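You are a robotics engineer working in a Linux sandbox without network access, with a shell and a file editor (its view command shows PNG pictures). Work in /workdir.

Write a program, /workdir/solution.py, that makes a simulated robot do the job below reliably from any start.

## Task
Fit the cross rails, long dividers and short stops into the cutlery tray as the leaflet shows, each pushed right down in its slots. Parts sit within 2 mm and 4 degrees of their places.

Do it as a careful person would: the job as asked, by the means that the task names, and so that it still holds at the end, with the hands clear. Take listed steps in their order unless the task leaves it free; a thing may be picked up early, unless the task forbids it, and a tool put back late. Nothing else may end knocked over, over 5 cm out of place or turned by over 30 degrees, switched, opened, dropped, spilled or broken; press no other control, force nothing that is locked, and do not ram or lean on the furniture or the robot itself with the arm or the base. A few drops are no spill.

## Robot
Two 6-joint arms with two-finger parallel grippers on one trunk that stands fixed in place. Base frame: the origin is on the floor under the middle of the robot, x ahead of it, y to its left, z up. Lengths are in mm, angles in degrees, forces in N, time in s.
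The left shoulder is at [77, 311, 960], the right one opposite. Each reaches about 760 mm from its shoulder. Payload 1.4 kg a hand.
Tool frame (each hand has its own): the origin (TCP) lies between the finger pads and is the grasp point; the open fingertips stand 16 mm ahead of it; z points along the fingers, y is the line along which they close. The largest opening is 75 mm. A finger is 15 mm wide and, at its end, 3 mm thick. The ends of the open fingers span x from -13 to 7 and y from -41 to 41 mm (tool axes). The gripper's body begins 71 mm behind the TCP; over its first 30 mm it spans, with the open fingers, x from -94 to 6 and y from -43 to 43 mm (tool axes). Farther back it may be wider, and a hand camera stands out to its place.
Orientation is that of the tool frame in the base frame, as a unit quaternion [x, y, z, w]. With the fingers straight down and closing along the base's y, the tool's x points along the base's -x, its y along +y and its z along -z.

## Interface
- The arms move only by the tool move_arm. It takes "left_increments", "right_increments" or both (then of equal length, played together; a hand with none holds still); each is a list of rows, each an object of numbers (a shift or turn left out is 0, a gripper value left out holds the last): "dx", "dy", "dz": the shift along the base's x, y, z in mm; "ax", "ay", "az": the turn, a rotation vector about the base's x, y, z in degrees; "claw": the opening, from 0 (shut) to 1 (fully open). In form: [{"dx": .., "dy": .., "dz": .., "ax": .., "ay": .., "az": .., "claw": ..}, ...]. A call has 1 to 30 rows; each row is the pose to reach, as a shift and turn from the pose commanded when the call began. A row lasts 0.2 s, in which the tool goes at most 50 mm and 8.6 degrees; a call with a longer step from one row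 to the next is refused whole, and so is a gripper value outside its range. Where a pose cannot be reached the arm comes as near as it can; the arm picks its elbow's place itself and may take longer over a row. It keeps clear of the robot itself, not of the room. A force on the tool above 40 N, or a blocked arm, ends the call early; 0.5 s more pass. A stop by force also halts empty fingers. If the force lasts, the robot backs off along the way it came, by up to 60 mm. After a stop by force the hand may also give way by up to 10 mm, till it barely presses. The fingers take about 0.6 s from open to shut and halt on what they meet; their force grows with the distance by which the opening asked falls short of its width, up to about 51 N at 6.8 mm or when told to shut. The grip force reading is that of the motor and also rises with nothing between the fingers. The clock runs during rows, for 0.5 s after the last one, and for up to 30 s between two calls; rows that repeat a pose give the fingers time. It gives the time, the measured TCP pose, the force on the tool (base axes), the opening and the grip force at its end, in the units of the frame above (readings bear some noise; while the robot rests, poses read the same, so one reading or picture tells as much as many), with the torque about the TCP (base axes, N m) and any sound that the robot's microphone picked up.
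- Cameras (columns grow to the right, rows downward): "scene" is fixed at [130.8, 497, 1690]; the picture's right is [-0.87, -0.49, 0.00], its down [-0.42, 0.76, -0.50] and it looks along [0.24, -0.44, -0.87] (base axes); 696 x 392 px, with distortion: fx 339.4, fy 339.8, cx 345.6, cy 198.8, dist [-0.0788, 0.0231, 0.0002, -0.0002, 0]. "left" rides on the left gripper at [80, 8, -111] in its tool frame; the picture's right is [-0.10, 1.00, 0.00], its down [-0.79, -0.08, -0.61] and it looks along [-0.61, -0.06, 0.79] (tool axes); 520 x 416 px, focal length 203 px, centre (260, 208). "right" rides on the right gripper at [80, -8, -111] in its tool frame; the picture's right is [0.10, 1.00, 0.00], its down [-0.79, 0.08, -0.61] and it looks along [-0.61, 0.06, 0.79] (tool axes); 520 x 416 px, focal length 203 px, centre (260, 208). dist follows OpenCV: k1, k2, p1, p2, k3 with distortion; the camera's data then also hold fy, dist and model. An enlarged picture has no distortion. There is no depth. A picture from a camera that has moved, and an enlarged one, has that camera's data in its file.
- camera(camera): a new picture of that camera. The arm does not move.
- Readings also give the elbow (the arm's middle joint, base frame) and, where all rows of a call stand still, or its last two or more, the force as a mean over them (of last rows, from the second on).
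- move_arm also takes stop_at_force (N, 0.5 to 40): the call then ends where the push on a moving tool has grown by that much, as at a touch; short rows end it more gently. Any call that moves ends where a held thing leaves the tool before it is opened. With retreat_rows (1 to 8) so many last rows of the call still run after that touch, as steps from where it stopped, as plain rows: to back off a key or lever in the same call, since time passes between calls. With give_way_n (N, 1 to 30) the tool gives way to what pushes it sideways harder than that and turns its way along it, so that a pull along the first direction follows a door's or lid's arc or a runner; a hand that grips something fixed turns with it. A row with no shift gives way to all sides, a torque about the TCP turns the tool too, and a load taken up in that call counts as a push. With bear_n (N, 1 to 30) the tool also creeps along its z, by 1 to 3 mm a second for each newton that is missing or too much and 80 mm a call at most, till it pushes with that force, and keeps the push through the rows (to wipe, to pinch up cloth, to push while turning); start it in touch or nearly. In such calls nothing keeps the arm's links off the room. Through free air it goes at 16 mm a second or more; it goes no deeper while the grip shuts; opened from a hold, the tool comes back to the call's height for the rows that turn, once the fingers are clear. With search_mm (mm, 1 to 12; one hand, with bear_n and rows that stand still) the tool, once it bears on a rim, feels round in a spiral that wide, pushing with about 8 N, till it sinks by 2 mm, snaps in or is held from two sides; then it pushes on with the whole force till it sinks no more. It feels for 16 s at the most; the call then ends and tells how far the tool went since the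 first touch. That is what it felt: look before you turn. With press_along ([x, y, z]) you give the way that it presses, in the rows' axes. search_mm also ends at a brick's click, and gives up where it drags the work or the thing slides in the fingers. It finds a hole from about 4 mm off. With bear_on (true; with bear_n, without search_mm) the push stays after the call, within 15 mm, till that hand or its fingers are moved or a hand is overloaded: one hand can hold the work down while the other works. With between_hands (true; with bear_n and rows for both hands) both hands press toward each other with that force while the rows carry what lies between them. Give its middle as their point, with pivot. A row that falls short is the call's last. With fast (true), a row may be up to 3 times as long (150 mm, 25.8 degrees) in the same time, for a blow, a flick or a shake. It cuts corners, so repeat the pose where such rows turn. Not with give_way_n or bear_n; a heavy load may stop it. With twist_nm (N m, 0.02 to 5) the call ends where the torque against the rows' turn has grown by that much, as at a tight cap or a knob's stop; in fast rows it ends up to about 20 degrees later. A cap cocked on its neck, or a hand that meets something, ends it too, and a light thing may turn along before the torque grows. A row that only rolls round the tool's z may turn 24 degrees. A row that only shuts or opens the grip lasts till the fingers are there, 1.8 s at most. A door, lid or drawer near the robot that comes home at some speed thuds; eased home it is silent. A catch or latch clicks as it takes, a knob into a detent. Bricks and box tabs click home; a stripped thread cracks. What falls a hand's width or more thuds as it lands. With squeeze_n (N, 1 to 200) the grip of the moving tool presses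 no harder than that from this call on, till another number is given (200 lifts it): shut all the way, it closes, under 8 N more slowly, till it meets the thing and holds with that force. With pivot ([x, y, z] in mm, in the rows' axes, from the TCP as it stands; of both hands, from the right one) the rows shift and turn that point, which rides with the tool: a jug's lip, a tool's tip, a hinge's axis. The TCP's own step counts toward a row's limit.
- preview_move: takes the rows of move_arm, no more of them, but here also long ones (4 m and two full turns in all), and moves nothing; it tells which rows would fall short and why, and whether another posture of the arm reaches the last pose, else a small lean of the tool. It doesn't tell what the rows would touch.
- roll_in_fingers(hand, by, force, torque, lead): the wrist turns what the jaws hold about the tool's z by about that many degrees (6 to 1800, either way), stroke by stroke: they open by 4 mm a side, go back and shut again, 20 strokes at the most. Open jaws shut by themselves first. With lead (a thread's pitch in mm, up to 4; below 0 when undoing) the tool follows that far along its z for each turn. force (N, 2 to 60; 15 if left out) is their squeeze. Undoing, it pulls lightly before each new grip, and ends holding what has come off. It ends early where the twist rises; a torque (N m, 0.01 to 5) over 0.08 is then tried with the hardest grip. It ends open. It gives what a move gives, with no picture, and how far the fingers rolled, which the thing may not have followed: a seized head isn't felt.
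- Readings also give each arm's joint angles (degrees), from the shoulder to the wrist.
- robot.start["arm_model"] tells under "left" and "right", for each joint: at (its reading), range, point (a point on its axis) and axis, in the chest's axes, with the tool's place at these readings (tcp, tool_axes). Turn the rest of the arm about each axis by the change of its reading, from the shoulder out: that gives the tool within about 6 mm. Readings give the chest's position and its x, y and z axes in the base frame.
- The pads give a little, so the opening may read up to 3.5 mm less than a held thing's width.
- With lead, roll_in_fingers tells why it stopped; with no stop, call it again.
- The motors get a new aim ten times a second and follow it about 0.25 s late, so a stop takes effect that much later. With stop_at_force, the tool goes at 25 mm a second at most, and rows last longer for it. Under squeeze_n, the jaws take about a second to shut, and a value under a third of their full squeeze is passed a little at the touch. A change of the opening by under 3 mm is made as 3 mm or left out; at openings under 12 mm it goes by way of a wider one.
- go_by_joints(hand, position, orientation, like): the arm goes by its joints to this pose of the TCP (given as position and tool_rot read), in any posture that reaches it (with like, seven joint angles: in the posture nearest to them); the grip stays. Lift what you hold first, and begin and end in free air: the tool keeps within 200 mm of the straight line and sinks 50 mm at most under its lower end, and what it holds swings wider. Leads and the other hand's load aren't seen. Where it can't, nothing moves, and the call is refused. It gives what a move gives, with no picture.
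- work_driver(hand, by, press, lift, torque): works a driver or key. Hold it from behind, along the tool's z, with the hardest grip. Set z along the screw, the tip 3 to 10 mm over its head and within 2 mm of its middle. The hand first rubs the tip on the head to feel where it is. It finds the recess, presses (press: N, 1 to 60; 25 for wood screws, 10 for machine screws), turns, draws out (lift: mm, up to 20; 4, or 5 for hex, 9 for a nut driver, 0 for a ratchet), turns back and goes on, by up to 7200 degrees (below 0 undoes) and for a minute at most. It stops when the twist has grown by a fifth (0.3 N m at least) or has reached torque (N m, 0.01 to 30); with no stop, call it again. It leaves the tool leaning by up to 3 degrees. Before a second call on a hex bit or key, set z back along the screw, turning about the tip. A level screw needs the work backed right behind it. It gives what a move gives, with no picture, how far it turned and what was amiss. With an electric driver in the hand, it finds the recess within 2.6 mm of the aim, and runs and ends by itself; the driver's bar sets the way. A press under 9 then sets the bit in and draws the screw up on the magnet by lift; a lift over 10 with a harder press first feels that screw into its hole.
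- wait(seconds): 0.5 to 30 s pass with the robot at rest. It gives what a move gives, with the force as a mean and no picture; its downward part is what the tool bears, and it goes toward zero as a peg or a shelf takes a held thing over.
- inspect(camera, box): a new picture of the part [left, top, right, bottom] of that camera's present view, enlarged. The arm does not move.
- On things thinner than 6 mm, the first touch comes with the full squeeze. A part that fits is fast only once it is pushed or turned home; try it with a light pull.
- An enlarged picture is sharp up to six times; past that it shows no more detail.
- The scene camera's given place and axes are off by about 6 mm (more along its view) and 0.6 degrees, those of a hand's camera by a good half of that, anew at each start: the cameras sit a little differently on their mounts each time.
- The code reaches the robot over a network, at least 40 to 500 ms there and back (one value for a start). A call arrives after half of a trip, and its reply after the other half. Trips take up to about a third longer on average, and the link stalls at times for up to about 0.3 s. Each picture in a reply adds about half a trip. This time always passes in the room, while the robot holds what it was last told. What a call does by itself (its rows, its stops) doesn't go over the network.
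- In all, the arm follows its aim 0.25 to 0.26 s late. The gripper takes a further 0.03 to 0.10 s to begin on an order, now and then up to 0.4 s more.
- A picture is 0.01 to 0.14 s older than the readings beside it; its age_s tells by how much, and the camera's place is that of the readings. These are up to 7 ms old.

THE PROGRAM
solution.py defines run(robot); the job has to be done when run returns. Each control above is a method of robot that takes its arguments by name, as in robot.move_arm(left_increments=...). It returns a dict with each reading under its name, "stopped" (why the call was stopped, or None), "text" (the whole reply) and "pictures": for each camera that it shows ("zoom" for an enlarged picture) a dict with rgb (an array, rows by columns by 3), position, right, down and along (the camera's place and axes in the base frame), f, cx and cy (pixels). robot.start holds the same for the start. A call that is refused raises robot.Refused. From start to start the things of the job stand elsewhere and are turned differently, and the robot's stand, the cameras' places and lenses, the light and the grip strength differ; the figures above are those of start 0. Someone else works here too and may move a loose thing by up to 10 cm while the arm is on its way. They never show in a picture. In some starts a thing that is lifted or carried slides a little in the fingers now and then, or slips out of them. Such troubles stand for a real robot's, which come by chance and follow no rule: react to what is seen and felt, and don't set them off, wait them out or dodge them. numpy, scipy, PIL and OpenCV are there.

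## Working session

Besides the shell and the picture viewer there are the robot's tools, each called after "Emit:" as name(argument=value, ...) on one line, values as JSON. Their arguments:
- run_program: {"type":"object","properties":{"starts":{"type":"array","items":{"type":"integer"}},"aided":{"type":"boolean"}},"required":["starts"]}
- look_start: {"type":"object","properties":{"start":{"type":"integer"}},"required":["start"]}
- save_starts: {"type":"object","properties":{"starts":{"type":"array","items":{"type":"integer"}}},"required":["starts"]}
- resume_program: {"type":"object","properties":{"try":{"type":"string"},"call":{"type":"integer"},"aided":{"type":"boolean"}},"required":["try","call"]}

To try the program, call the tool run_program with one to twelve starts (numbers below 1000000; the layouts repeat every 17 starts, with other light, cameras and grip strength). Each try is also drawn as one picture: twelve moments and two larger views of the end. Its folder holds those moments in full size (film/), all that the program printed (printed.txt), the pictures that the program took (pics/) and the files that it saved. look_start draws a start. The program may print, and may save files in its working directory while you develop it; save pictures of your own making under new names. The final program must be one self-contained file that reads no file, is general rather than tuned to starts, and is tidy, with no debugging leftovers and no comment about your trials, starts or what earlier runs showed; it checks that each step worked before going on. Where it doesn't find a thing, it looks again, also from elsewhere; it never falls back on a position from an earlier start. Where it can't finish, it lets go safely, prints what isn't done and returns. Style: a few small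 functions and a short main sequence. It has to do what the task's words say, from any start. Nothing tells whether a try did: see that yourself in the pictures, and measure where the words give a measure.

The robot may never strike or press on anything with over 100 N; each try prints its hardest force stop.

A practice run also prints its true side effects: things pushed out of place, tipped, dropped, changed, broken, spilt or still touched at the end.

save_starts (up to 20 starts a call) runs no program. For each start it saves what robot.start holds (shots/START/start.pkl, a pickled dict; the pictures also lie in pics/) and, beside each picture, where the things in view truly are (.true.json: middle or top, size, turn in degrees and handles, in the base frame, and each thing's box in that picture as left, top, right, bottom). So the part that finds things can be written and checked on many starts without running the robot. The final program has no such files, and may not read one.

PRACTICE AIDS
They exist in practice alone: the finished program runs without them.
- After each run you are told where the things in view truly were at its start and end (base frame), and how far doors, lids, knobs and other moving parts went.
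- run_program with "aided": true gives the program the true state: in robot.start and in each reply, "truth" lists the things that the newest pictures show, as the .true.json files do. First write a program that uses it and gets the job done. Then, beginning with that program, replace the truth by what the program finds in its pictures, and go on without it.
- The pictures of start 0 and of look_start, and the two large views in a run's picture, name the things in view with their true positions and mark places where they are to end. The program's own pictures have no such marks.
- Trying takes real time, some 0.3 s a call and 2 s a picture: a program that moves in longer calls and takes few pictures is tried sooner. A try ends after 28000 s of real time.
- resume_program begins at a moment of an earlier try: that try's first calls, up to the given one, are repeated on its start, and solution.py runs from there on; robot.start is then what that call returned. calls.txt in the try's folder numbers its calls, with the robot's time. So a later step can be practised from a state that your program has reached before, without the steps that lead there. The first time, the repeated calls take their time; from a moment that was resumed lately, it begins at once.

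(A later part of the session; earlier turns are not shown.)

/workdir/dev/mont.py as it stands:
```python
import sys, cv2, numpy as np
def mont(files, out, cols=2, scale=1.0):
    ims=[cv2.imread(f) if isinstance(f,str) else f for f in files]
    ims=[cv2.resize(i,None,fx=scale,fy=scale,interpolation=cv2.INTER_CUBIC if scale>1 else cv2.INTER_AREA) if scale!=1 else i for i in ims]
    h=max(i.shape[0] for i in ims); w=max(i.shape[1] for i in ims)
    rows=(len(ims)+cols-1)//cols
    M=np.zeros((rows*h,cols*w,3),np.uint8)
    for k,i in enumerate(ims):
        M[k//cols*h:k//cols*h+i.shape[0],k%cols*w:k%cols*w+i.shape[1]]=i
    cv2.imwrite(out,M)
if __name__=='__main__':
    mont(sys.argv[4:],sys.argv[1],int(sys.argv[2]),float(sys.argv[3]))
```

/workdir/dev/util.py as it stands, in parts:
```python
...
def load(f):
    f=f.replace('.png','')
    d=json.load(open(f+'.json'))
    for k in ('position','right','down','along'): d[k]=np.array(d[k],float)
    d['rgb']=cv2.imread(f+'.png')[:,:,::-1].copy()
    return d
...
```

```bash
cd /workdir; ls runs/009_start5 | head -70 | tr '\n' ' '; echo; cat runs/009_start5/printed.txt | cut -c1-220
```

```text
calls.txt d001_calibrate.jpg d002_calibrate.jpg d003_calibrate.jpg d004_calibrate.jpg d005_tray.jpg d006_part.jpg d007_tray.jpg d008_part.jpg d009_tray.jpg d010_part.jpg d011_tray.jpg d012_part.jpg d013_tray.jpg d014_part.jpg d015_tray.jpg d016_part.jpg d017_tray.jpg d018_part.jpg d019_tray.jpg d020_part.jpg d021_tray.jpg d022_part.jpg d023_tray.jpg d024_part.jpg d025_tray.jpg d026_part.jpg d027_tray.jpg d028_part.jpg d029_tray.jpg d030_part.jpg d031_tray.jpg d032_part.jpg d033_tray.jpg d034_part.jpg d035_tray.jpg d036_part.jpg d037_tray.jpg d038_part.jpg d039_tray.jpg d040_part.jpg d041_tray.jpg d042_part.jpg d043_tray.jpg d044_part.jpg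 d045_tray.jpg d046_part.jpg d047_tray.jpg d048_part.jpg film film.png log.pkl pics printed.txt solution.py 
[3] d001_calibrate.jpg share=0.9 joints=[41.21 49.3  48.57 67.04 90.15  0.96] moved=[-2.33 -0.99 -2.36  0.41  0.4  -1.47]
miss 0.02399883019483315 [-0.32  0.24  0.1  -0.27 -0.33  0.99] [-1.95  0.27 -0.23  0.01 -0.02 -0.27]
[5] d002_calibrate.jpg share=0.91 joints=[ 28.16  26.28  79.46  55.63  66.68 -50.41] moved=[-0.86  1.02  1.35 -0.03 -0.12  0.17]
miss 0.5257204692342177 [-0.48  0.39 -0.11 -0.24 -0.55  0.67] [-2.54 -0.57  0.05 -0.15 -0.08 -0.39]
[7] d003_calibrate.jpg share=0.93 joints=[ 54.5   25.86  80.03  55.07 113.63  47.63] moved=[-0.59 -1.32 -1.83  0.23 -0.06  0.05]
miss 0.8662385425401453 [-0.35 -0.04  0.68 -0.69 -0.61  1.07] [ 0.59 -5.   -0.62 -0.28 -0.17 -0.16]
[9] d004_calibrate.jpg share=0.9 joints=[41.58 13.18 98.01 39.2  90.61 -0.4 ] moved=[-0.47  0.39  0.63  0.01  0.01  0.3 ]
miss 1.1155727095282917 [-0.37  0.08  0.64 -0.76 -0.72  1.04] [ 1.08 -6.12 -0.23 -0.33 -0.23 -0.14]
[11] d005_tray.jpg share=0.77 moved=[ 0.14 -0.81 -2.64  0.22  0.35  0.13] sd=[0.21 0.21 0.31 0.1  0.18 0.09]
[11] d006_part.jpg share=0.73 moved=[-2.09 -2.31  2.   -0.03  0.02  0.43] sd=[0.33 0.16 0.77 0.28 0.27 0.11]
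[37] d007_tray.jpg share=0.84 moved=[-0.27  0.02  0.16 -0.    0.03 -0.06] sd=[0.21 0.26 0.29 0.11 0.14 0.11]
[37] d008_part.jpg share=0.74 moved=[-0.17 -0.38  0.16  0.02  0.04 -0.23] sd=[0.3  0.14 0.53 0.28 0.25 0.1 ]
[38] down miss=[ 1.74  0.5   3.41  0.03 -0.19  0.2 ]
[43] settled miss=[-0.76  0.17 -0.49 -0.09  0.04 -0.15]
[44] shut miss=[ 0.85  1.77  0.51  0.26 -0.07  0.08] w=9.1 f=57.2
[45] d009_tray.jpg share=0.88 moved=[-1.5   1.01  0.28 -0.09  0.05  0.16] sd=[0.6  0.34 0.33 0.09 0.14 0.11]
[45] d010_part.jpg share=0.81 moved=[-0.11  1.35  0.3  -0.01 -0.03  0.22] sd=[0.26 0.23 0.61 0.28 0.29 0.2 ]
[45] hold off=[ 0.95 -0.46 -0.32  0.36  0.1  -0.13]
[49] d011_tray.jpg share=0.85 moved=[-0.35  0.96  2.59 -0.2  -0.44  0.07] sd=[0.13 0.1  0.09 0.07 0.06 0.05]
[49] d012_part.jpg share=0.51 moved=[ 0.15  0.55  0.12 -0.   -0.33  0.1 ] sd=[0.21 0.22 0.66 0.3  0.83 0.2 ]
[49] hold off=[ 1.11  0.1  -0.2   0.36 -0.22 -0.03]
[57] d013_tray.jpg share=0.86 moved=[-0.09 -0.39  0.42 -0.06  0.12 -0.08] sd=[0.1  0.08 0.08 0.06 0.06 0.03]
[57] d014_part.jpg share=0.41 moved=[-0.05 -0.03  0.04  0.   -0.08 -0.02] sd=[0.29 0.2  0.71 0.3  0.81 0.21]
[57] hold off=[ 1.06  0.07 -0.16  0.36 -0.3  -0.05]
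[57] hover x=2.57 y=[1.69 1.89] h=[54.95 55.84] roll=-0.31 F=[-0.5  0.2 -0.4]
[64] d015_tray.jpg share=0.85 moved=[ 0.02  0.46 -0.19  0.08  0.01  0.01] sd=[0.1  0.08 0.08 0.06 0.06 0.03]
[64] d016_part.jpg share=0.4 moved=[-0.04  0.02  0.1   0.   -0.24  0.01] sd=[0.28 0.22 0.71 0.3  0.78 0.22]
[64] hold off=[ 1.06  0.07 -0.16  0.36 -0.3  -0.05]
[64] hover x=2.65 y=[2.24 2.42] h=[54.5  54.52] roll=-0.0 F=[ 0.7  0.  -0.3]
[65] press 2 x=1.47 y=[3.34 2.93] h=[49.83 48.97] roll=0.08 F=[-1.9 -2.1  0. ]
[66] press 4 x=1.74 y=[3.67 3.84] h=[47.01 47.02] roll=0.16 F=[-1.3 -0.9  2. ]
[67] d017_tray.jpg share=0.85 moved=[-0.22 -1.26 -0.55 -0.18  0.01  0.09] sd=[0.1  0.07 0.08 0.06 0.06 0.03]
[67] d018_part.jpg share=0.4 moved=[ 0.05 -0.01 -0.06 -0.   -0.24  0.08] sd=[0.31 0.21 0.69 0.3  0.84 0.22]
[67] hold off=[ 1.06  0.07 -0.16  0.36 -0.3  -0.05]
[67] seen x=2.85 y=[3.62 3.47] h=[47.23 47.91] roll=0.15 F=[-1.3 -0.9  2. ]
[68] drag 3 x=2.68 y=[3.17 2.42] h=[48.2  47.69] roll=0.64 F=[-0.7 -1.5  1.7]
[69] drag 6 x=2.84 y=[0.66 1.07] h=[48.33 47.83] roll=0.96 F=[-1.9 -1.4  1.1]
[70] drag 9 x=7.39 y=[-5.51 -3.9 ] h=[45.24 47.69] roll=0.15 F=[-0.4 -0.9  2.3]
[71] drag 12 x=7.12 y=[-6.58 -4.38] h=[44.86 47.3 ] roll=0.15 F=[-1.3  0.3  2.5]
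[72] drag 15 x=7.03 y=[-8.21 -4.26] h=[44.23 47.27] roll=0.15 F=[-1.5 -0.8  2.1]
[73] drag 18 x=7.93 y=[-8.39 -4.72] h=[41.94 47.63] roll=0.23 F=[0.  1.6 2.4]
[74] d019_tray.jpg share=0.84 moved=[ 1.75 -1.82  0.11 -0.02 -0.16 -0.31] sd=[0.1  0.08 0.08 0.07 0.06 0.04]
[74] d020_part.jpg share=0.5 moved=[ 0.1  -0.01 -0.03 -0.   -0.33  0.04] sd=[0.22 0.25 0.62 0.3  0.69 0.25]
[74] hold off=[ 1.16  0.06 -0.19  0.36 -0.63 -0.01]
[74] seen x=9.74 y=[-7.23 -2.62] h=[41.4  48.34] roll=0.4 F=[0.  1.6 2.4]
[76] push 4 x=9.36 y=[-1.29  0.17] h=[40.06 47.54] roll=-0.25 F=[2.4 1.2 1.8]
[77] push 8 x=5.91 y=[0.31 1.76] h=[39.76 47.25] roll=-0.25 F=[1.7 0.4 1.5]
[78] push 12 x=3.66 y=[0.64 1.51] h=[40.17 47.37] roll=-0.33 F=[1.6 1.7 3.3]
[79] push 16 x=-1.48 y=[0.4 1.3] h=[38.69 45.31] roll=-0.66 F=[2.  3.  1.6]
[80] d021_tray.jpg share=0.88 moved=[-1.2  -0.97  0.29 -0.18  0.32 -0.01] sd=[0.11 0.08 0.09 0.07 0.06 0.03]
[80] d022_part.jpg share=0.43 moved=[ 0.06  0.04  0.02 -0.   -0.22  0.07] sd=[0.2  0.21 0.61 0.3  0.86 0.21]
[80] hold off=[ 1.22  0.1  -0.17  0.35 -0.85  0.07]
[80] seen x=-0.63 y=[-0.44  0.28] h=[37.71 45.77] roll=-0.97 F=[2.  3.  1.6]
[82] d023_tray.jpg share=0.84 moved=[-1.75  1.79 -0.36  0.21 -0.28  0.25] sd=[0.1  0.08 0.09 0.07 0.06 0.03]
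[82] d024_part.jpg share=0.49 moved=[-0.08 -0.03  0.06 -0.   -0.34 -0.04] sd=[0.21 0.19 0.61 0.3  0.81 0.19]
[82] hold off=[ 1.14  0.07 -0.11  0.35 -1.19  0.02]
[82] out x=14.04 y=[-13.58 -11.88] h=[62.75 72.99] roll=-2.47 F=[-0.1 -0.8  0.7]
[89] d025_tray.jpg share=0.84 moved=[ 2.04  0.8   0.47  0.05  0.06 -0.12] sd=[0.1  0.07 0.08 0.06 0.06 0.03]
[89] d026_part.jpg share=0.4 moved=[ 0.05 -0.06 -0.06  0.01 -0.25  0.03] sd=[0.52 0.24 0.89 0.29 0.67 0.22]
[89] hold off=[ 1.14  0.07 -0.11  0.35 -1.19  0.02]
[89] hover x=0.98 y=[-0.82 -0.53] h=[53.54 53.93] roll=-0.19 F=[ 1.2  1.4 -0.3]
[96] d027_tray.jpg share=0.8 moved=[-0.2  -0.98  0.4   0.01 -0.09 -0.01] sd=[0.1  0.07 0.08 0.06 0.06 0.03]
[96] d028_part.jpg share=0.42 moved=[ 0.03 -0.06 -0.06  0.   -0.23  0.06] sd=[0.52 0.22 0.86 0.3  0.66 0.21]
[96] hold off=[ 1.17  0.02 -0.17  0.35 -1.41  0.08]
[96] hover x=5.12 y=[-4.65 -4.5 ] h=[48.22 50.28] roll=-0.18 F=[ 0.6  0.7 -0.8]
[97] press 2 x=2.93 y=[-2.34 -2.24] h=[47.57 48.44] roll=0.3 F=[-1.9 -1.8  0.7]
[98] press 4 x=3.74 y=[-3.15 -3.02] h=[45.01 46.77] roll=-0.1 F=[-0.4 -0.7  0.3]
[99] d029_tray.jpg share=0.77 moved=[ 0.07  0.23 -0.69 -0.14  0.19  0.03] sd=[0.1  0.07 0.08 0.06 0.06 0.03]
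[99] d030_part.jpg share=0.4 moved=[ 0.18 -0.02  0.03  0.   -0.15  0.06] sd=[0.29 0.23 0.71 0.3  0.9  0.25]
[99] hold off=[ 1.35 -0.   -0.14  0.35 -1.56  0.14]
[99] seen x=3.27 y=[-2.81 -2.98] h=[45.2  48.01] roll=-0.29 F=[-0.4 -0.7  0.3]
[100] drag 3 x=4.38 y=[-1.82 -1.98] h=[44.78 47.88] roll=-0.37 F=[-0.1  0.9  2.4]
[101] drag 6 x=4.54 y=[-0.97 -1.15] h=[45.1  47.61] roll=-0.21 F=[1.2 0.4 1.7]
[102] drag 9 x=4.53 y=[ 0.58 -0.72] h=[44.14 48.11] roll=-0.61 F=[1.6 0.7 2.3]
[103] drag 12 x=4.55 y=[ 2.39 -0.08] h=[43.52 47.79] roll=-0.54 F=[2.3 0.4 1.3]
[104] drag 15 x=4.56 y=[5.03 1.98] h=[43.19 47.75] roll=-0.62 F=[1.8 0.8 0.8]
[105] drag 18 x=4.75 y=[7.79 4.44] h=[43.38 47.94] roll=-0.62 F=[2.3 1.1 0.8]
[106] d031_tray.jpg share=0.86 moved=[-2.24  1.39  0.31 -0.1   0.15  0.31] sd=[0.1  0.08 0.08 0.06 0.06 0.03]
[106] d032_part.jpg share=0.43 moved=[ 0.09  0.01 -0.12  0.   -0.21  0.07] sd=[0.24 0.24 0.66 0.3  0.86 0.26]
[106] hold off=[ 1.45  0.01 -0.26  0.35 -1.77  0.21]
[106] seen x=3.34 y=[6.32 1.63] h=[42.7  48.38] roll=-0.77 F=[2.3 1.1 0.8]
[108] push 4 x=0.41 y=[-0.5  -1.82] h=[45.7  48.12] roll=0.29 F=[0.6 0.6 2.2]
[109] push 8 x=-0.01 y=[-1.41 -1.83] h=[43.63 47.54] roll=0.21 F=[0.7 2.8 2. ]
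[110] push 12 x=-3.94 y=[-1.89 -3.5 ] h=[37.82 42.32] roll=0.36 F=[ 2.5  4.  -0.6]
[111] push 16 x=-4.15 y=[-1.86 -3.41] h=[36.87 42.54] roll=-0.12 F=[-1.8  0.4  0.4]
[112] d033_tray.jpg share=0.86 moved=[ 2.37 -3.65 -0.37 -0.22 -0.1  -0.4 ] sd=[0.11 0.08 0.08 0.06 0.06 0.03]
[112] d034_part.jpg share=0.44 moved=[-0.15 -0.    0.13  0.   -0.3   0.04] sd=[0.2  0.24 0.61 0.3  0.79 0.25]
[112] hold off=[ 1.29  0.   -0.13  0.35 -2.07  0.25]
[112] seen x=-0.47 y=[-0.23 -0.51] h=[36.35 43.91] roll=-0.02 F=[-1.8  0.4  0.4]
[114] d035_tray.jpg share=0.85 moved=[-1.16  2.44  0.07  0.36 -0.26  0.3 ] sd=[0.1  0.08 0.09 0.07 0.06 0.03]
[114] d036_part.jpg share=0.51 moved=[-0.01  0.11  0.15  0.01 -0.24 -0.14] sd=[0.22 0.19 0.65 0.3  0.89 0.2 ]
[114] hold off=[ 1.27  0.12  0.01  0.36 -2.31  0.1 ]
[114] out x=14.72 y=[-18.39 -18.63] h=[62.93 77.39] roll=-4.06 F=[-0.5 -0.2  0.1]
[121] d037_tray.jpg share=0.85 moved=[ 0.01  1.33  0.58  0.1   0.18 -0.03] sd=[0.1  0.08 0.08 0.06 0.06 0.03]
[121] d038_part.jpg share=0.46 moved=[-0.07 -0.07  0.12  0.   -0.26  0.01] sd=[0.2  0.25 0.58 0.29 0.62 0.26]
[121] hold off=[ 1.2   0.04  0.13  0.37 -2.58  0.12]
[121] hover x=-1.36 y=[2.99 3.35] h=[53.33 53.98] roll=-0.11 F=[-0.7 -0.4 -0.4]
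[128] d039_tray.jpg share=0.76 moved=[-0.42 -0.19 -0.34 -0.09  0.05  0.  ] sd=[0.1  0.07 0.08 0.06 0.06 0.03]
[128] d040_part.jpg share=0.46 moved=[-0.05  0.02  0.15  0.   -0.06  0.01] sd=[0.28 0.21 0.64 0.3  0.61 0.22]
[128] hold off=[ 1.14  0.06  0.28  0.37 -2.64  0.13]
[128] hover x=1.62 y=[0.39 0.19] h=[55.36 56.85] roll=-0.74 F=[-0.4 -1.3 -0.9]
[129] press 2 x=2.62 y=[2.41 2.14] h=[48.65 50.44] roll=-0.01 F=[1.8 2.9 2.2]
[130] press 4 x=2.69 y=[4.16 3.81] h=[47.28 49.05] roll=0.64 F=[-1.9 -0.6  2.1]
[131] d041_tray.jpg share=0.82 moved=[-0.48 -0.66 -0.63  0.04  0.12 -0.06] sd=[0.11 0.07 0.08 0.07 0.06 0.03]
[131] d042_part.jpg share=0.4 moved=[-0.01 -0.06  0.06  0.   -0.01  0.09] sd=[0.28 0.28 0.64 0.3  0.61 0.32]
[131] hold off=[ 1.14  0.06  0.28  0.37 -2.64  0.13]
[131] seen x=3.37 y=[3.69 3.54] h=[47.95 49.59] roll=0.53 F=[-1.9 -0.6  2.1]
[132] drag 3 x=7.82 y=[-2.35 -2.36] h=[43.04 48.81] roll=-0.29 F=[-0.8 -0.9  2.9]
[133] drag 6 x=9.9 y=[-6.41 -5.7 ] h=[40.59 48.68] roll=-0.93 F=[-1.9 -1.   2.2]
[134] drag 9 x=9.18 y=[-6.89 -6.18] h=[40.59 48.68] roll=-0.93 F=[0.3 0.5 2.3]
[135] drag 12 x=7.46 y=[-6.42 -5.21] h=[40.18 48.3 ] roll=-0.44 F=[-1.3  0.3  1. ]
[136] drag 15 x=7.21 y=[-6.72 -5.49] h=[39.56 48.54] roll=-0.52 F=[1.4 1.8 2.4]
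[137] drag 18 x=5.71 y=[-6.67 -4.97] h=[39.4  47.82] roll=0.12 F=[-1.3 -0.7  1. ]
[138] d043_tray.jpg share=0.77 moved=[ 1.72 -2.7   0.15 -0.26 -0.03 -0.17] sd=[0.09 0.07 0.08 0.06 0.05 0.03]
[138] d044_part.jpg share=0.41 moved=[ 0.25 -0.01 -0.17 -0.   -0.13  0.05] sd=[0.39 0.24 0.81 0.3  0.84 0.24]
[138] hold off=[ 1.39  0.05  0.12  0.37 -2.77  0.18]
[138] seen x=7.97 y=[-5.19 -3.09] h=[38.82 48.64] roll=0.16 F=[-1.3 -0.7  1. ]
[139] push 4 x=8.64 y=[-0.95  0.54] h=[39.42 48.33] roll=0.24 F=[-0.2 -0.7  2.2]
[140] push 8 x=5.54 y=[ 0.26 -0.03] h=[40.03 48.36] roll=0.39 F=[0.4 1.9 2.1]
[141] push 12 x=4.69 y=[ 0.19 -0.04] h=[38.77 48.28] roll=0.07 F=[2.  3.  2.2]
[142] push 16 x=-0.47 y=[0.46 0.8 ] h=[40.04 46.62] roll=0.07 F=[1.8 1.4 1.7]
[143] d045_tray.jpg share=0.87 moved=[-0.37  0.17  0.32 -0.04  0.09 -0.08] sd=[0.1  0.07 0.08 0.06 0.06 0.03]
[143] d046_part.jpg share=0.42 moved=[-0.11  0.01  0.14  0.   -0.2   0.03] sd=[0.2  0.26 0.63 0.3  0.82 0.29]
[143] hold off=[ 1.28  0.06  0.25  0.37 -2.97  0.21]
[143] seen x=-0.49 y=[0.06 0.59] h=[39.22 46.69] roll=-0.02 F=[1.8 1.4 1.7]
[145] d047_tray.jpg share=0.85 moved=[-0.01  3.38  0.23  0.36 -0.36  0.21] sd=[0.11 0.09 0.09 0.07 0.07 0.04]
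[145] d048_part.jpg share=0.49 moved=[ 0.04  0.04 -0.06  0.01 -0.3  -0.13] sd=[0.21 0.22 0.6  0.29 0.72 0.2 ]
[145] hold off=[ 1.32  0.1   0.19  0.39 -3.27  0.09]
[145] out x=20.93 y=[-19.85 -18.67] h=[54.33 75.29] roll=-4.77 F=[-0.6 -1.5 -1.1]
```

```bash
cd /workdir; python3 - <<'E'
import pickle,numpy as np
np.set_printoptions(precision=2,suppress=True,linewidth=220,floatmode='fixed',sign=' ')
L=pickle.load(open('runs/009_start5/log.pkl','rb'))
for c,side,(a0,q0),aims,q,F,w in L:
    if side=='right' and c<100: print('%3d'%c,'n%2d'%len(aims),'daim',aims[-1]-a0,'dq',q-q0,'lag',aims[-1]-q,F)
E
sed -n '64,84p' runs/009_start5/calls.txt | cut -c1-250
```

```text
  2 n14 daim [  8.16  30.31 -35.47  -9.75   0.44 -32.65] dq [  8.00  29.93 -35.52  -9.41   0.50 -32.03] lag [ 0.17  0.38  0.05 -0.34 -0.06 -0.62] [-1.40 -1.80 -0.30]
  4 n16 daim [-13.26 -24.20  31.43 -11.22 -23.46 -50.82] dq [-13.05 -23.02  30.89 -11.42 -23.47 -51.36] lag [-0.05 -0.80  0.59 -0.14 -0.05 -0.08] [ 1.10  1.10  0.10]
  6 n29 daim [26.48 -0.01  0.16 -0.53 47.21 98.53] dq [26.34 -0.42  0.57 -0.56 46.95 98.04] lag [ 0.10 -0.39  0.17 -0.12  0.21  0.42] [ 1.10  0.60  0.00]
  8 n15 daim [-13.22 -12.63  18.18 -16.17 -23.59 -49.09] dq [-12.92 -12.68  17.98 -15.87 -23.03 -48.03] lag [-0.20 -0.34  0.37 -0.42 -0.36 -0.64] [ 0.70  1.40  0.10]
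 10 n19 daim [-16.93  31.09 -22.48  21.50   0.07  23.94] dq [-17.02  30.34 -22.49  21.49  -0.37  23.24] lag [-0.11  0.40  0.38 -0.41  0.08  0.07] [ 0.10  1.10 -0.50]
 12 n 2 daim [ 0.00  0.00  0.00  0.00  0.00  0.00] dq [-0.01 -0.01  0.02 -0.01 -0.00 -0.01] lag [-0.09  0.41  0.37 -0.40  0.08  0.08] [-0.10 -0.40  0.90]
 13 n 2 daim [ 0.63  0.14 -0.56  0.38  1.06 -0.74] dq [ 0.51  0.24 -0.11  0.17  0.99 -0.29] lag [ 0.03  0.31 -0.08 -0.20  0.16 -0.37] [-1.60 -0.90  0.50]
 14 n 2 daim [-0.63 -0.14  0.56 -0.38 -1.06  0.74] dq [-0.29 -0.05  0.23 -0.36 -0.68  0.40] lag [-0.31  0.21  0.24 -0.21 -0.23 -0.03] [ 0.80 -0.70  0.50]
 15 n 2 daim [ 0.53  0.35 -0.20  0.92  0.73  0.51] dq [ 0.22  0.33 -0.09  0.72  0.45  0.57] lag [-0.00  0.24  0.12 -0.01  0.04 -0.09] [ 0.70  0.20  0.30]
 16 n 2 daim [-0.53 -0.35  0.20 -0.92 -0.73 -0.51] dq [-0.28 -0.07  0.23 -0.92 -0.54 -0.29] lag [-0.26 -0.05  0.09 -0.01 -0.14 -0.31] [ 0.60  0.60  0.40]
 17 n 2 daim [-0.17  0.62 -0.59 -0.44  1.08  0.26] dq [-0.22  0.33 -0.44 -0.08  0.71  0.01] lag [-0.21  0.24 -0.06 -0.38  0.23 -0.07] [-0.70  0.10  0.60]
 18 n 2 daim [ 0.17 -0.62  0.59  0.44 -1.08 -0.26] dq [ 0.05 -0.13  0.21  0.05 -0.56 -0.06] lag [-0.09 -0.25  0.33  0.01 -0.29 -0.26] [ 0.70  0.50  0.00]
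 19 n 2 daim [ 0.24  0.69  0.34 -0.31  0.83  1.13] dq [ 0.17  0.28  0.45 -0.02  0.44  0.75] lag [-0.02  0.15  0.22 -0.27  0.10  0.11] [-2.70 -1.50  0.50]
 20 n 2 daim [-0.24 -0.69 -0.34  0.31 -0.83 -1.13] dq [-0.18 -0.08 -0.22  0.06 -0.52 -0.88] lag [-0.08 -0.45  0.10 -0.02 -0.21 -0.14] [ 0.40  1.10 -0.70]
 21 n 2 daim [-0.37 -0.56 -0.55  1.13 -0.31  0.93] dq [-0.30 -0.53 -0.18  0.99 -0.25  0.62] lag [-0.15 -0.48 -0.26  0.12 -0.28  0.18] [ 1.60  1.20 -0.10]
 22 n 2 daim [ 0.37  0.56  0.55 -1.13  0.31 -0.93] dq [ 0.18  0.08  0.49 -1.14  0.13 -0.63] lag [ 0.05  0.00 -0.21  0.13 -0.09 -0.13] [ 1.40  0.30  0.20]
 23 n 2 daim [-0.60  0.67 -0.28 -0.74 -0.64 -1.13] dq [-0.26  0.58 -0.63 -0.10 -0.31 -0.83] lag [-0.30  0.09  0.14 -0.51 -0.42 -0.42] [-2.10 -1.30  0.20]
 24 n 2 daim [ 0.60 -0.67  0.28  0.74  0.64  1.13] dq [ 0.06 -0.26  0.50  0.02  0.01  0.63] lag [ 0.25 -0.32 -0.08  0.21  0.21  0.08] [ 3.50  2.20 -1.00]
 25 n 2 daim [-0.33 -0.38 -0.70  0.76  0.46 -0.44] dq [-0.12  0.06 -1.09  1.21  0.42 -0.12] lag [ 0.04 -0.76  0.31 -0.24  0.24 -0.25] [ 2.70  1.60 -1.30]
 26 n 2 daim [ 0.33  0.38  0.70 -0.76 -0.46  0.44] dq [ 0.31  0.01  0.50 -0.66 -0.06  0.19] lag [ 0.06 -0.39  0.51 -0.34 -0.15  0.00] [-2.30 -1.00  0.00]
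 27 n 2 daim [-0.70 -0.34 -0.45  0.79  1.05  0.35] dq [-0.44 -0.28  0.18 -0.03  0.56  0.25] lag [-0.19 -0.45 -0.12  0.48  0.34  0.10] [ 0.80  0.50  0.20]
 28 n 2 daim [ 0.70  0.34  0.45 -0.79 -1.05 -0.35] dq [ 0.26  0.05 -0.05 -0.08 -0.47 -0.09] lag [ 0.25 -0.16  0.38 -0.24 -0.25 -0.16] [ 2.60  0.60  0.00]
 29 n 2 daim [-0.69  0.20  0.64 -0.26  0.58  0.63] dq [-0.27  0.08  0.45 -0.18  0.22  0.42] lag [-0.18 -0.04  0.57 -0.31  0.11  0.05] [ 0.20  1.00  0.50]
 30 n 2 daim [ 0.69 -0.20 -0.64  0.26 -0.58 -0.63] dq [ 0.28 -0.01 -0.36  0.08 -0.37 -0.53] lag [ 0.24 -0.23  0.29 -0.14 -0.09 -0.05] [ 0.00 -0.30  0.70]
 31 n 2 daim [ 0.65  0.61  0.52 -1.16 -1.13 -0.95] dq [ 0.83  0.08  0.51 -1.16 -0.75 -0.43] lag [ 0.05  0.30  0.31 -0.13 -0.47 -0.57] [-0.30 -0.90  0.10]
 32 n 2 daim [-0.65 -0.61 -0.52  1.16  1.13  0.95] dq [-0.45  0.11 -0.43  0.92  0.49  0.35] lag [-0.14 -0.41  0.22  0.11  0.16  0.03] [ 2.10  1.20 -1.10]
 33 n 2 daim [ 0.43  0.17  0.71 -0.77  0.21  0.97] dq [ 0.19 -0.01  0.60 -0.40  0.16  0.77] lag [ 0.10 -0.23  0.32 -0.27  0.21  0.24] [ 0.40 -0.40 -0.40]
 34 n 2 daim [-0.43 -0.17 -0.71  0.77 -0.21 -0.97] dq [-0.20 -0.14 -0.08  0.44 -0.09 -0.66] lag [-0.13 -0.26 -0.30  0.07  0.09 -0.07] [ 0.40 -0.30 -0.70]
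 35 n 3 daim [-0.28  3.15  4.38 -7.26 -0.32 -0.71] dq [-0.36  2.46  3.93 -7.10 -0.19 -0.70] lag [-0.05  0.42  0.15 -0.09 -0.04 -0.08] [-1.90 -0.30  0.80]
 36 n 2 daim [-0.05  0.42  0.15 -0.09 -0.04 -0.08] dq [-0.10  0.51  0.12 -0.16 -0.08  0.02] lag [ 0.00  0.33  0.19 -0.01  0.00 -0.19] [-0.20 -0.10  0.30]
 38 n 5 daim [ 0.04  2.66  1.61 -4.69 -0.00  0.30] dq [ 0.03  2.82  1.20 -4.13  0.05 -0.08] lag [ 0.00  0.17  0.59 -0.58 -0.05  0.19] [-0.20 -0.20  0.30]
 39 n 2 daim [ 0.00  0.18  0.58 -0.57 -0.05  0.19] dq [-0.11  0.17  0.74 -0.80 -0.04  0.12] lag [ 0.11  0.18  0.43 -0.35 -0.05  0.26] [ 0.10  0.10  0.90]
 40 n 2 daim [ 0.11  0.01 -0.16  0.23 -0.00  0.07] dq [ 0.11  0.03  0.09  0.03  0.06  0.11] lag [ 0.10  0.16  0.19 -0.15 -0.11  0.22] [-1.50 -0.40  1.30]
 41 n 2 daim [-0.00 -0.02 -0.25  0.20 -0.06 -0.04] dq [-0.03 -0.02 -0.02  0.03 -0.00  0.09] lag [ 0.12  0.16 -0.05  0.02 -0.18  0.10] [-0.40  0.00  0.20]
 42 n 2 daim [ 0.02 -0.00 -0.23  0.17 -0.06 -0.13] dq [ 0.09 -0.02 -0.06  0.08 -0.00  0.09] lag [ 0.05  0.18 -0.22  0.10 -0.24 -0.12] [-1.30 -0.60  0.40]
 43 n 2 daim [-0.07  0.02 -0.17  0.08 -0.06 -0.22] dq [ 0.00  0.00  0.00  0.00  0.00  0.00] lag [-0.01  0.20 -0.39  0.18 -0.30 -0.34] [-0.80 -1.00  0.50]
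 44 n 4 daim [ 0.00  0.00  0.00  0.00  0.00  0.00] dq [ 0.02  0.12 -0.51  0.15 -0.27 -0.21] lag [-0.04  0.08  0.12  0.03 -0.03 -0.14] [ 0.30 -0.60  0.10]
 46 n 5 daim [ 0.00 -2.70 -1.56  4.02  0.03  0.10] dq [-0.01 -2.05 -0.93  3.59 -0.02 -0.01] lag [-0.03 -0.57 -0.51  0.46  0.02 -0.03] [ 0.10 -0.40  0.20]
 48 n36 daim [ 19.30  37.54 -76.27  33.64  -0.14 -70.48] dq [ 19.09  25.08 -54.48  22.68  -0.21 -70.51] lag [  0.17  11.89 -22.29  11.41   0.09   0.00] [-0.70 -1.70  0.80]
 51 n32 daim [  0.71 -15.77  27.20  -6.18   0.68   0.50] dq [ 0.80 -3.26  3.76  5.67  0.60  0.46] lag [ 0.08 -0.62  1.15 -0.44  0.17  0.05] [ 0.60  0.70 -0.30]
 52 n 2 daim [ 0.08 -0.61  1.12 -0.42  0.17  0.05] dq [ 0.06 -0.26  1.01 -0.41  0.01  0.06] lag [ 0.11 -0.97  1.25 -0.45  0.34  0.04] [ 2.00  1.60  1.00]
 53 n 2 daim [ 0.03 -0.35  0.11 -0.01  0.16 -0.01] dq [-0.02 -0.51  0.84 -0.33  0.00 -0.02] lag [ 0.16 -0.81  0.52 -0.12  0.50  0.05] [ 0.50  0.50 -0.10]
 54 n 2 daim [ 0.05  0.16 -0.74  0.33  0.16  0.02] dq [ 0.05 -0.12  0.20 -0.08  0.34  0.05] lag [ 0.17 -0.53 -0.41  0.29  0.32  0.02] [-1.30 -0.50 -1.70]
 55 n 2 daim [ 0.01  0.28 -0.93  0.41 -0.18 -0.03] dq [ 0.01  0.38 -1.84  1.00 -0.01  0.00] lag [ 0.17 -0.63  0.49 -0.30  0.15 -0.02] [-0.30 -1.00 -0.20]
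 56 n 2 daim [-0.00 -0.10  0.90 -0.59 -0.17 -0.04] dq [-0.01 -0.15  0.58 -0.42 -0.11 -0.01] lag [ 0.17 -0.58  0.82 -0.46  0.10 -0.05] [-0.50  0.20 -0.40]
 58 n 3 daim [-0.20  1.05 -1.42  0.98 -0.14  0.08] dq [ 0.01  0.32 -0.54  0.45  0.01  0.01] lag [-0.03  0.16 -0.07  0.08 -0.04  0.02] [ 3.70  3.50  0.20]
 59 n 2 daim [-0.03  0.16 -0.07  0.08 -0.04  0.02] dq [-0.09  0.08  0.56 -0.29 -0.10  0.07] lag [ 0.02  0.24 -0.70  0.45  0.02 -0.03] [ 0.70  1.30  0.70]
 60 n 2 daim [ 0.06  0.08 -0.63  0.37  0.06 -0.05] dq [ 0.00  0.19 -1.21  0.79 -0.01 -0.16] lag [ 0.08  0.12 -0.12  0.02  0.09  0.08] [-1.50 -1.80 -0.60]
 61 n 2 daim [ 0.06 -0.11  0.58 -0.42  0.07  0.11] dq [-0.02  0.02  0.05 -0.30 -0.01  0.14] lag [ 0.15 -0.01  0.41 -0.10  0.16  0.04] [-0.10  0.30  0.20]
 62 n 2 daim [ 0.07 -0.13  0.53 -0.12  0.08 -0.03] dq [-0.02  0.04  1.05 -0.29  0.14 -0.02] lag [ 0.25 -0.18 -0.11  0.07  0.10  0.03] [-4.50 -4.30 -0.20]
 63 n 2 daim [ 0.10 -0.17 -0.52  0.17 -0.06 -0.01] dq [ 0.16  0.45 -1.83  0.81 -0.13 -0.00] lag [ 0.19 -0.80  1.20 -0.57  0.17  0.02] [ 0.70  0.00 -0.30]
 65 n10 daim [-0.06  0.02  2.71 -1.83 -0.18 -0.01] dq [ 0.01 -0.42  2.02 -1.37  0.12  0.17] lag [ 0.12 -0.36  1.89 -1.03 -0.13 -0.16] [-1.90 -2.10  0.00]
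 66 n 5 daim [-0.00  0.70  0.34 -0.14 -0.18 -0.00] dq [-0.01 -0.58  1.67 -1.20 -0.23 -0.17] lag [ 0.13  0.92  0.56  0.03 -0.07  0.01] [-1.30 -0.90  2.00]
 68 n15 daim [-0.17  2.26 -4.36  2.17  0.16 -0.17] dq [-0.11  2.30 -4.62  2.90 -0.10  0.05] lag [ 0.08  0.88  0.81 -0.70  0.19 -0.21] [-0.70 -1.50  1.70]
 69 n16 daim [-0.22  2.39 -4.80  2.36  0.05 -0.22] dq [-0.20  2.57 -5.18  2.84 -0.21 -0.53] lag [ 0.05  0.70  1.19 -1.18  0.45  0.09] [-1.90 -1.40  1.10]
 70 n22 daim [-0.22  3.42 -6.91  1.98  0.05 -0.23] dq [-0.06  3.03 -5.83  1.66 -0.04 -0.38] lag [-0.11  1.09  0.11 -0.85  0.54  0.25] [-0.40 -0.90  2.30]
 71 n 6 daim [-0.22  0.71 -1.45  0.02  0.05 -0.25] dq [-0.07  1.27 -2.51  1.23  0.00 -0.24] lag [-0.25  0.53  1.17 -2.06  0.59  0.23] [-1.30  0.30  2.50]
 72 n 3 daim [-0.21  0.06 -0.14 -0.04  0.05 -0.26] dq [-0.09 -0.92  1.95 -1.13 -0.12 -0.58] lag [-0.37  1.52 -0.92 -0.97  0.77  0.55] [-1.50 -0.80  2.10]
 73 n19 daim [-0.22 -2.97  5.94 -1.54  0.05 -0.23] dq [-0.17 -2.54  5.32 -3.21 -0.60 -0.09] lag [-0.42  1.09 -0.30  0.70  1.41  0.41] [ 0.00  1.60  2.40]
 76 n37 daim [ 0.96 -5.77 11.69 -4.80  0.15  1.02] dq [ 0.39 -5.35 10.94 -6.19  0.33  1.29] lag [ 0.15  0.68  0.45  2.09  1.23  0.14] [ 2.40  1.20  1.80]
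 77 n12 daim [-0.32 -1.74  3.44 -1.64  0.07 -0.32] dq [-0.16 -2.07  4.17 -2.09 -0.00 -0.16] lag [-0.02  1.02 -0.27  2.53  1.30 -0.03] [ 1.70  0.40  1.50]
 78 n10 daim [-0.33 -1.51  2.98 -1.41  0.07 -0.33] dq [-0.14 -0.81  1.55 -0.74  0.11  0.02] lag [-0.21  0.32  1.16  1.86  1.25 -0.37] [ 1.60  1.70  3.30]
 79 n 9 daim [-0.33 -1.34  2.62 -1.23  0.07 -0.33] dq [-0.31 -1.81  3.97 -2.28  0.33 -0.31] lag [-0.23  0.80 -0.18  2.91  0.99 -0.39] [ 2.00  3.00  1.60]
 81 n30 daim [  1.17   9.04 -25.01  10.93   0.15   1.08] dq [  0.80   9.10 -23.88  13.15   0.87   0.38] lag [ 0.14  0.74 -1.31  0.69  0.27  0.31] [-0.10 -0.80  0.70]
 83 n10 daim [-0.03 -2.48  7.76 -1.81  0.28  0.03] dq [ 0.06 -1.30  6.55 -1.37  0.47  0.34] lag [ 0.05 -0.44 -0.10  0.24  0.08 -0.00] [ 0.80  1.60  0.50]
 84 n 2 daim [-0.14  0.29 -1.18  0.75 -0.09 -0.03] dq [-0.02 -0.74  0.87 -0.35 -0.12 -0.02] lag [-0.07  0.59 -2.15  1.34  0.10 -0.01] [ 3.40  3.70 -0.90]
 85 n 2 daim [-0.12  1.04 -2.05  1.10  0.03 -0.01] dq [-0.27  0.54 -1.03  0.59  0.01  0.06] lag [ 0.07  1.09 -3.17  1.85  0.13 -0.08] [ 0.60  0.40  0.50]
 86 n 2 daim [ 0.14  0.49 -1.02  0.51  0.02 -0.07] dq [ 0.10 -0.20  0.04 -0.07 -0.01 -0.06] lag [ 0.11  1.77 -4.24  2.43  0.16 -0.08] [-0.90 -0.90 -0.10]
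 87 n 2 daim [ 0.04  0.69 -1.06  0.58  0.03 -0.00] dq [ 0.01 -0.05  0.06 -0.00 -0.00  0.01] lag [ 0.15  2.51 -5.36  3.01  0.19 -0.09] [-1.50 -1.60 -0.60]
 88 n 2 daim [ 0.03  0.74 -1.12  0.58  0.03 -0.01] dq [ 0.00  0.01  0.27 -0.28 -0.00  0.00] lag [ 0.18  3.24 -6.75  3.88  0.22 -0.10] [ 1.20  1.40 -0.30]
 90 n 4 daim [-0.09 -0.15  0.05 -1.71 -0.10  0.10] dq [-0.01  2.64 -5.88  1.97  0.07 -0.02] lag [ 0.10  0.45 -0.82  0.20  0.05  0.02] [-1.30 -0.90  0.40]
 91 n 2 daim [-0.09  1.24 -2.01  0.77 -0.12 -0.00] dq [-0.02  0.64 -0.80 -0.30 -0.02 -0.02] lag [ 0.03  1.04 -2.03  1.27 -0.06  0.03] [-0.60 -0.10  0.40]
 92 n 2 daim [-0.07  0.60 -1.21  1.07 -0.11  0.02] dq [-0.09  0.03  1.07  0.16 -0.07 -0.08] lag [ 0.06  1.62 -4.31  2.17 -0.10  0.13] [-1.90 -2.30  0.10]
 93 n 2 daim [ 0.02  0.57 -2.29  0.91 -0.04  0.10] dq [ 0.01 -0.88 -1.16  0.22 -0.18  0.16] lag [ 0.07  3.07 -5.44  2.86  0.05  0.07] [-0.70 -2.20  0.60]
 94 n 2 daim [ 0.01  1.45 -1.12  0.69  0.14 -0.06] dq [ 0.08  3.07 -3.62  1.68  0.15 -0.08] lag [ 0.01  1.45 -2.95  1.88  0.03  0.09] [ 0.40 -0.20 -0.10]
 95 n 2 daim [-0.06 -1.62  2.49 -0.99 -0.01  0.02] dq [-0.03 -0.41  1.05  0.28 -0.08 -0.02] lag [-0.03  0.24 -1.50  0.61  0.11  0.13] [ 0.60  0.70 -0.80]
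 97 n20 daim [-0.01 -2.18  6.04 -2.51  0.12  0.03] dq [-0.04 -1.82  4.02 -1.62 -0.09 -0.03] lag [-0.00 -0.12  0.51 -0.28  0.32  0.20] [-1.90 -1.80  0.70]
 98 n 5 daim [-0.00  0.70  0.32 -0.20 -0.17 -0.00] dq [ 0.04 -1.71  3.91 -2.66  0.10  0.04] lag [-0.04  2.29 -3.08  2.18  0.04  0.16] [-0.40 -0.70  0.30]
64 105.6 s camera
65 108.6 s move_arm
66 110.4 s move_arm
67 110.7 s camera
68 114.8 s move_arm
69 118.9 s move_arm
70 124.1 s move_arm
71 126.1 s move_arm
72 127.5 s move_arm
73 132.1 s move_arm
74 132.4 s camera
75 139.5 s move_arm
76 141.8 s move_arm
77 145.0 s move_arm
78 147.8 s move_arm
79 150.4 s move_arm
80 150.7 s camera
81 157.8 s move_arm
82 158.1 s camera
83 161.2 s move_arm
84 162.5 s move_arm
```

```bash
cd /workdir/runs/009_start5; python3 ../../dev/mont.py /tmp/m.png 2 1.2 d006_part.jpg d010_part.jpg d014_part.jpg d019_tray.jpg
```

```text
(no output)
```

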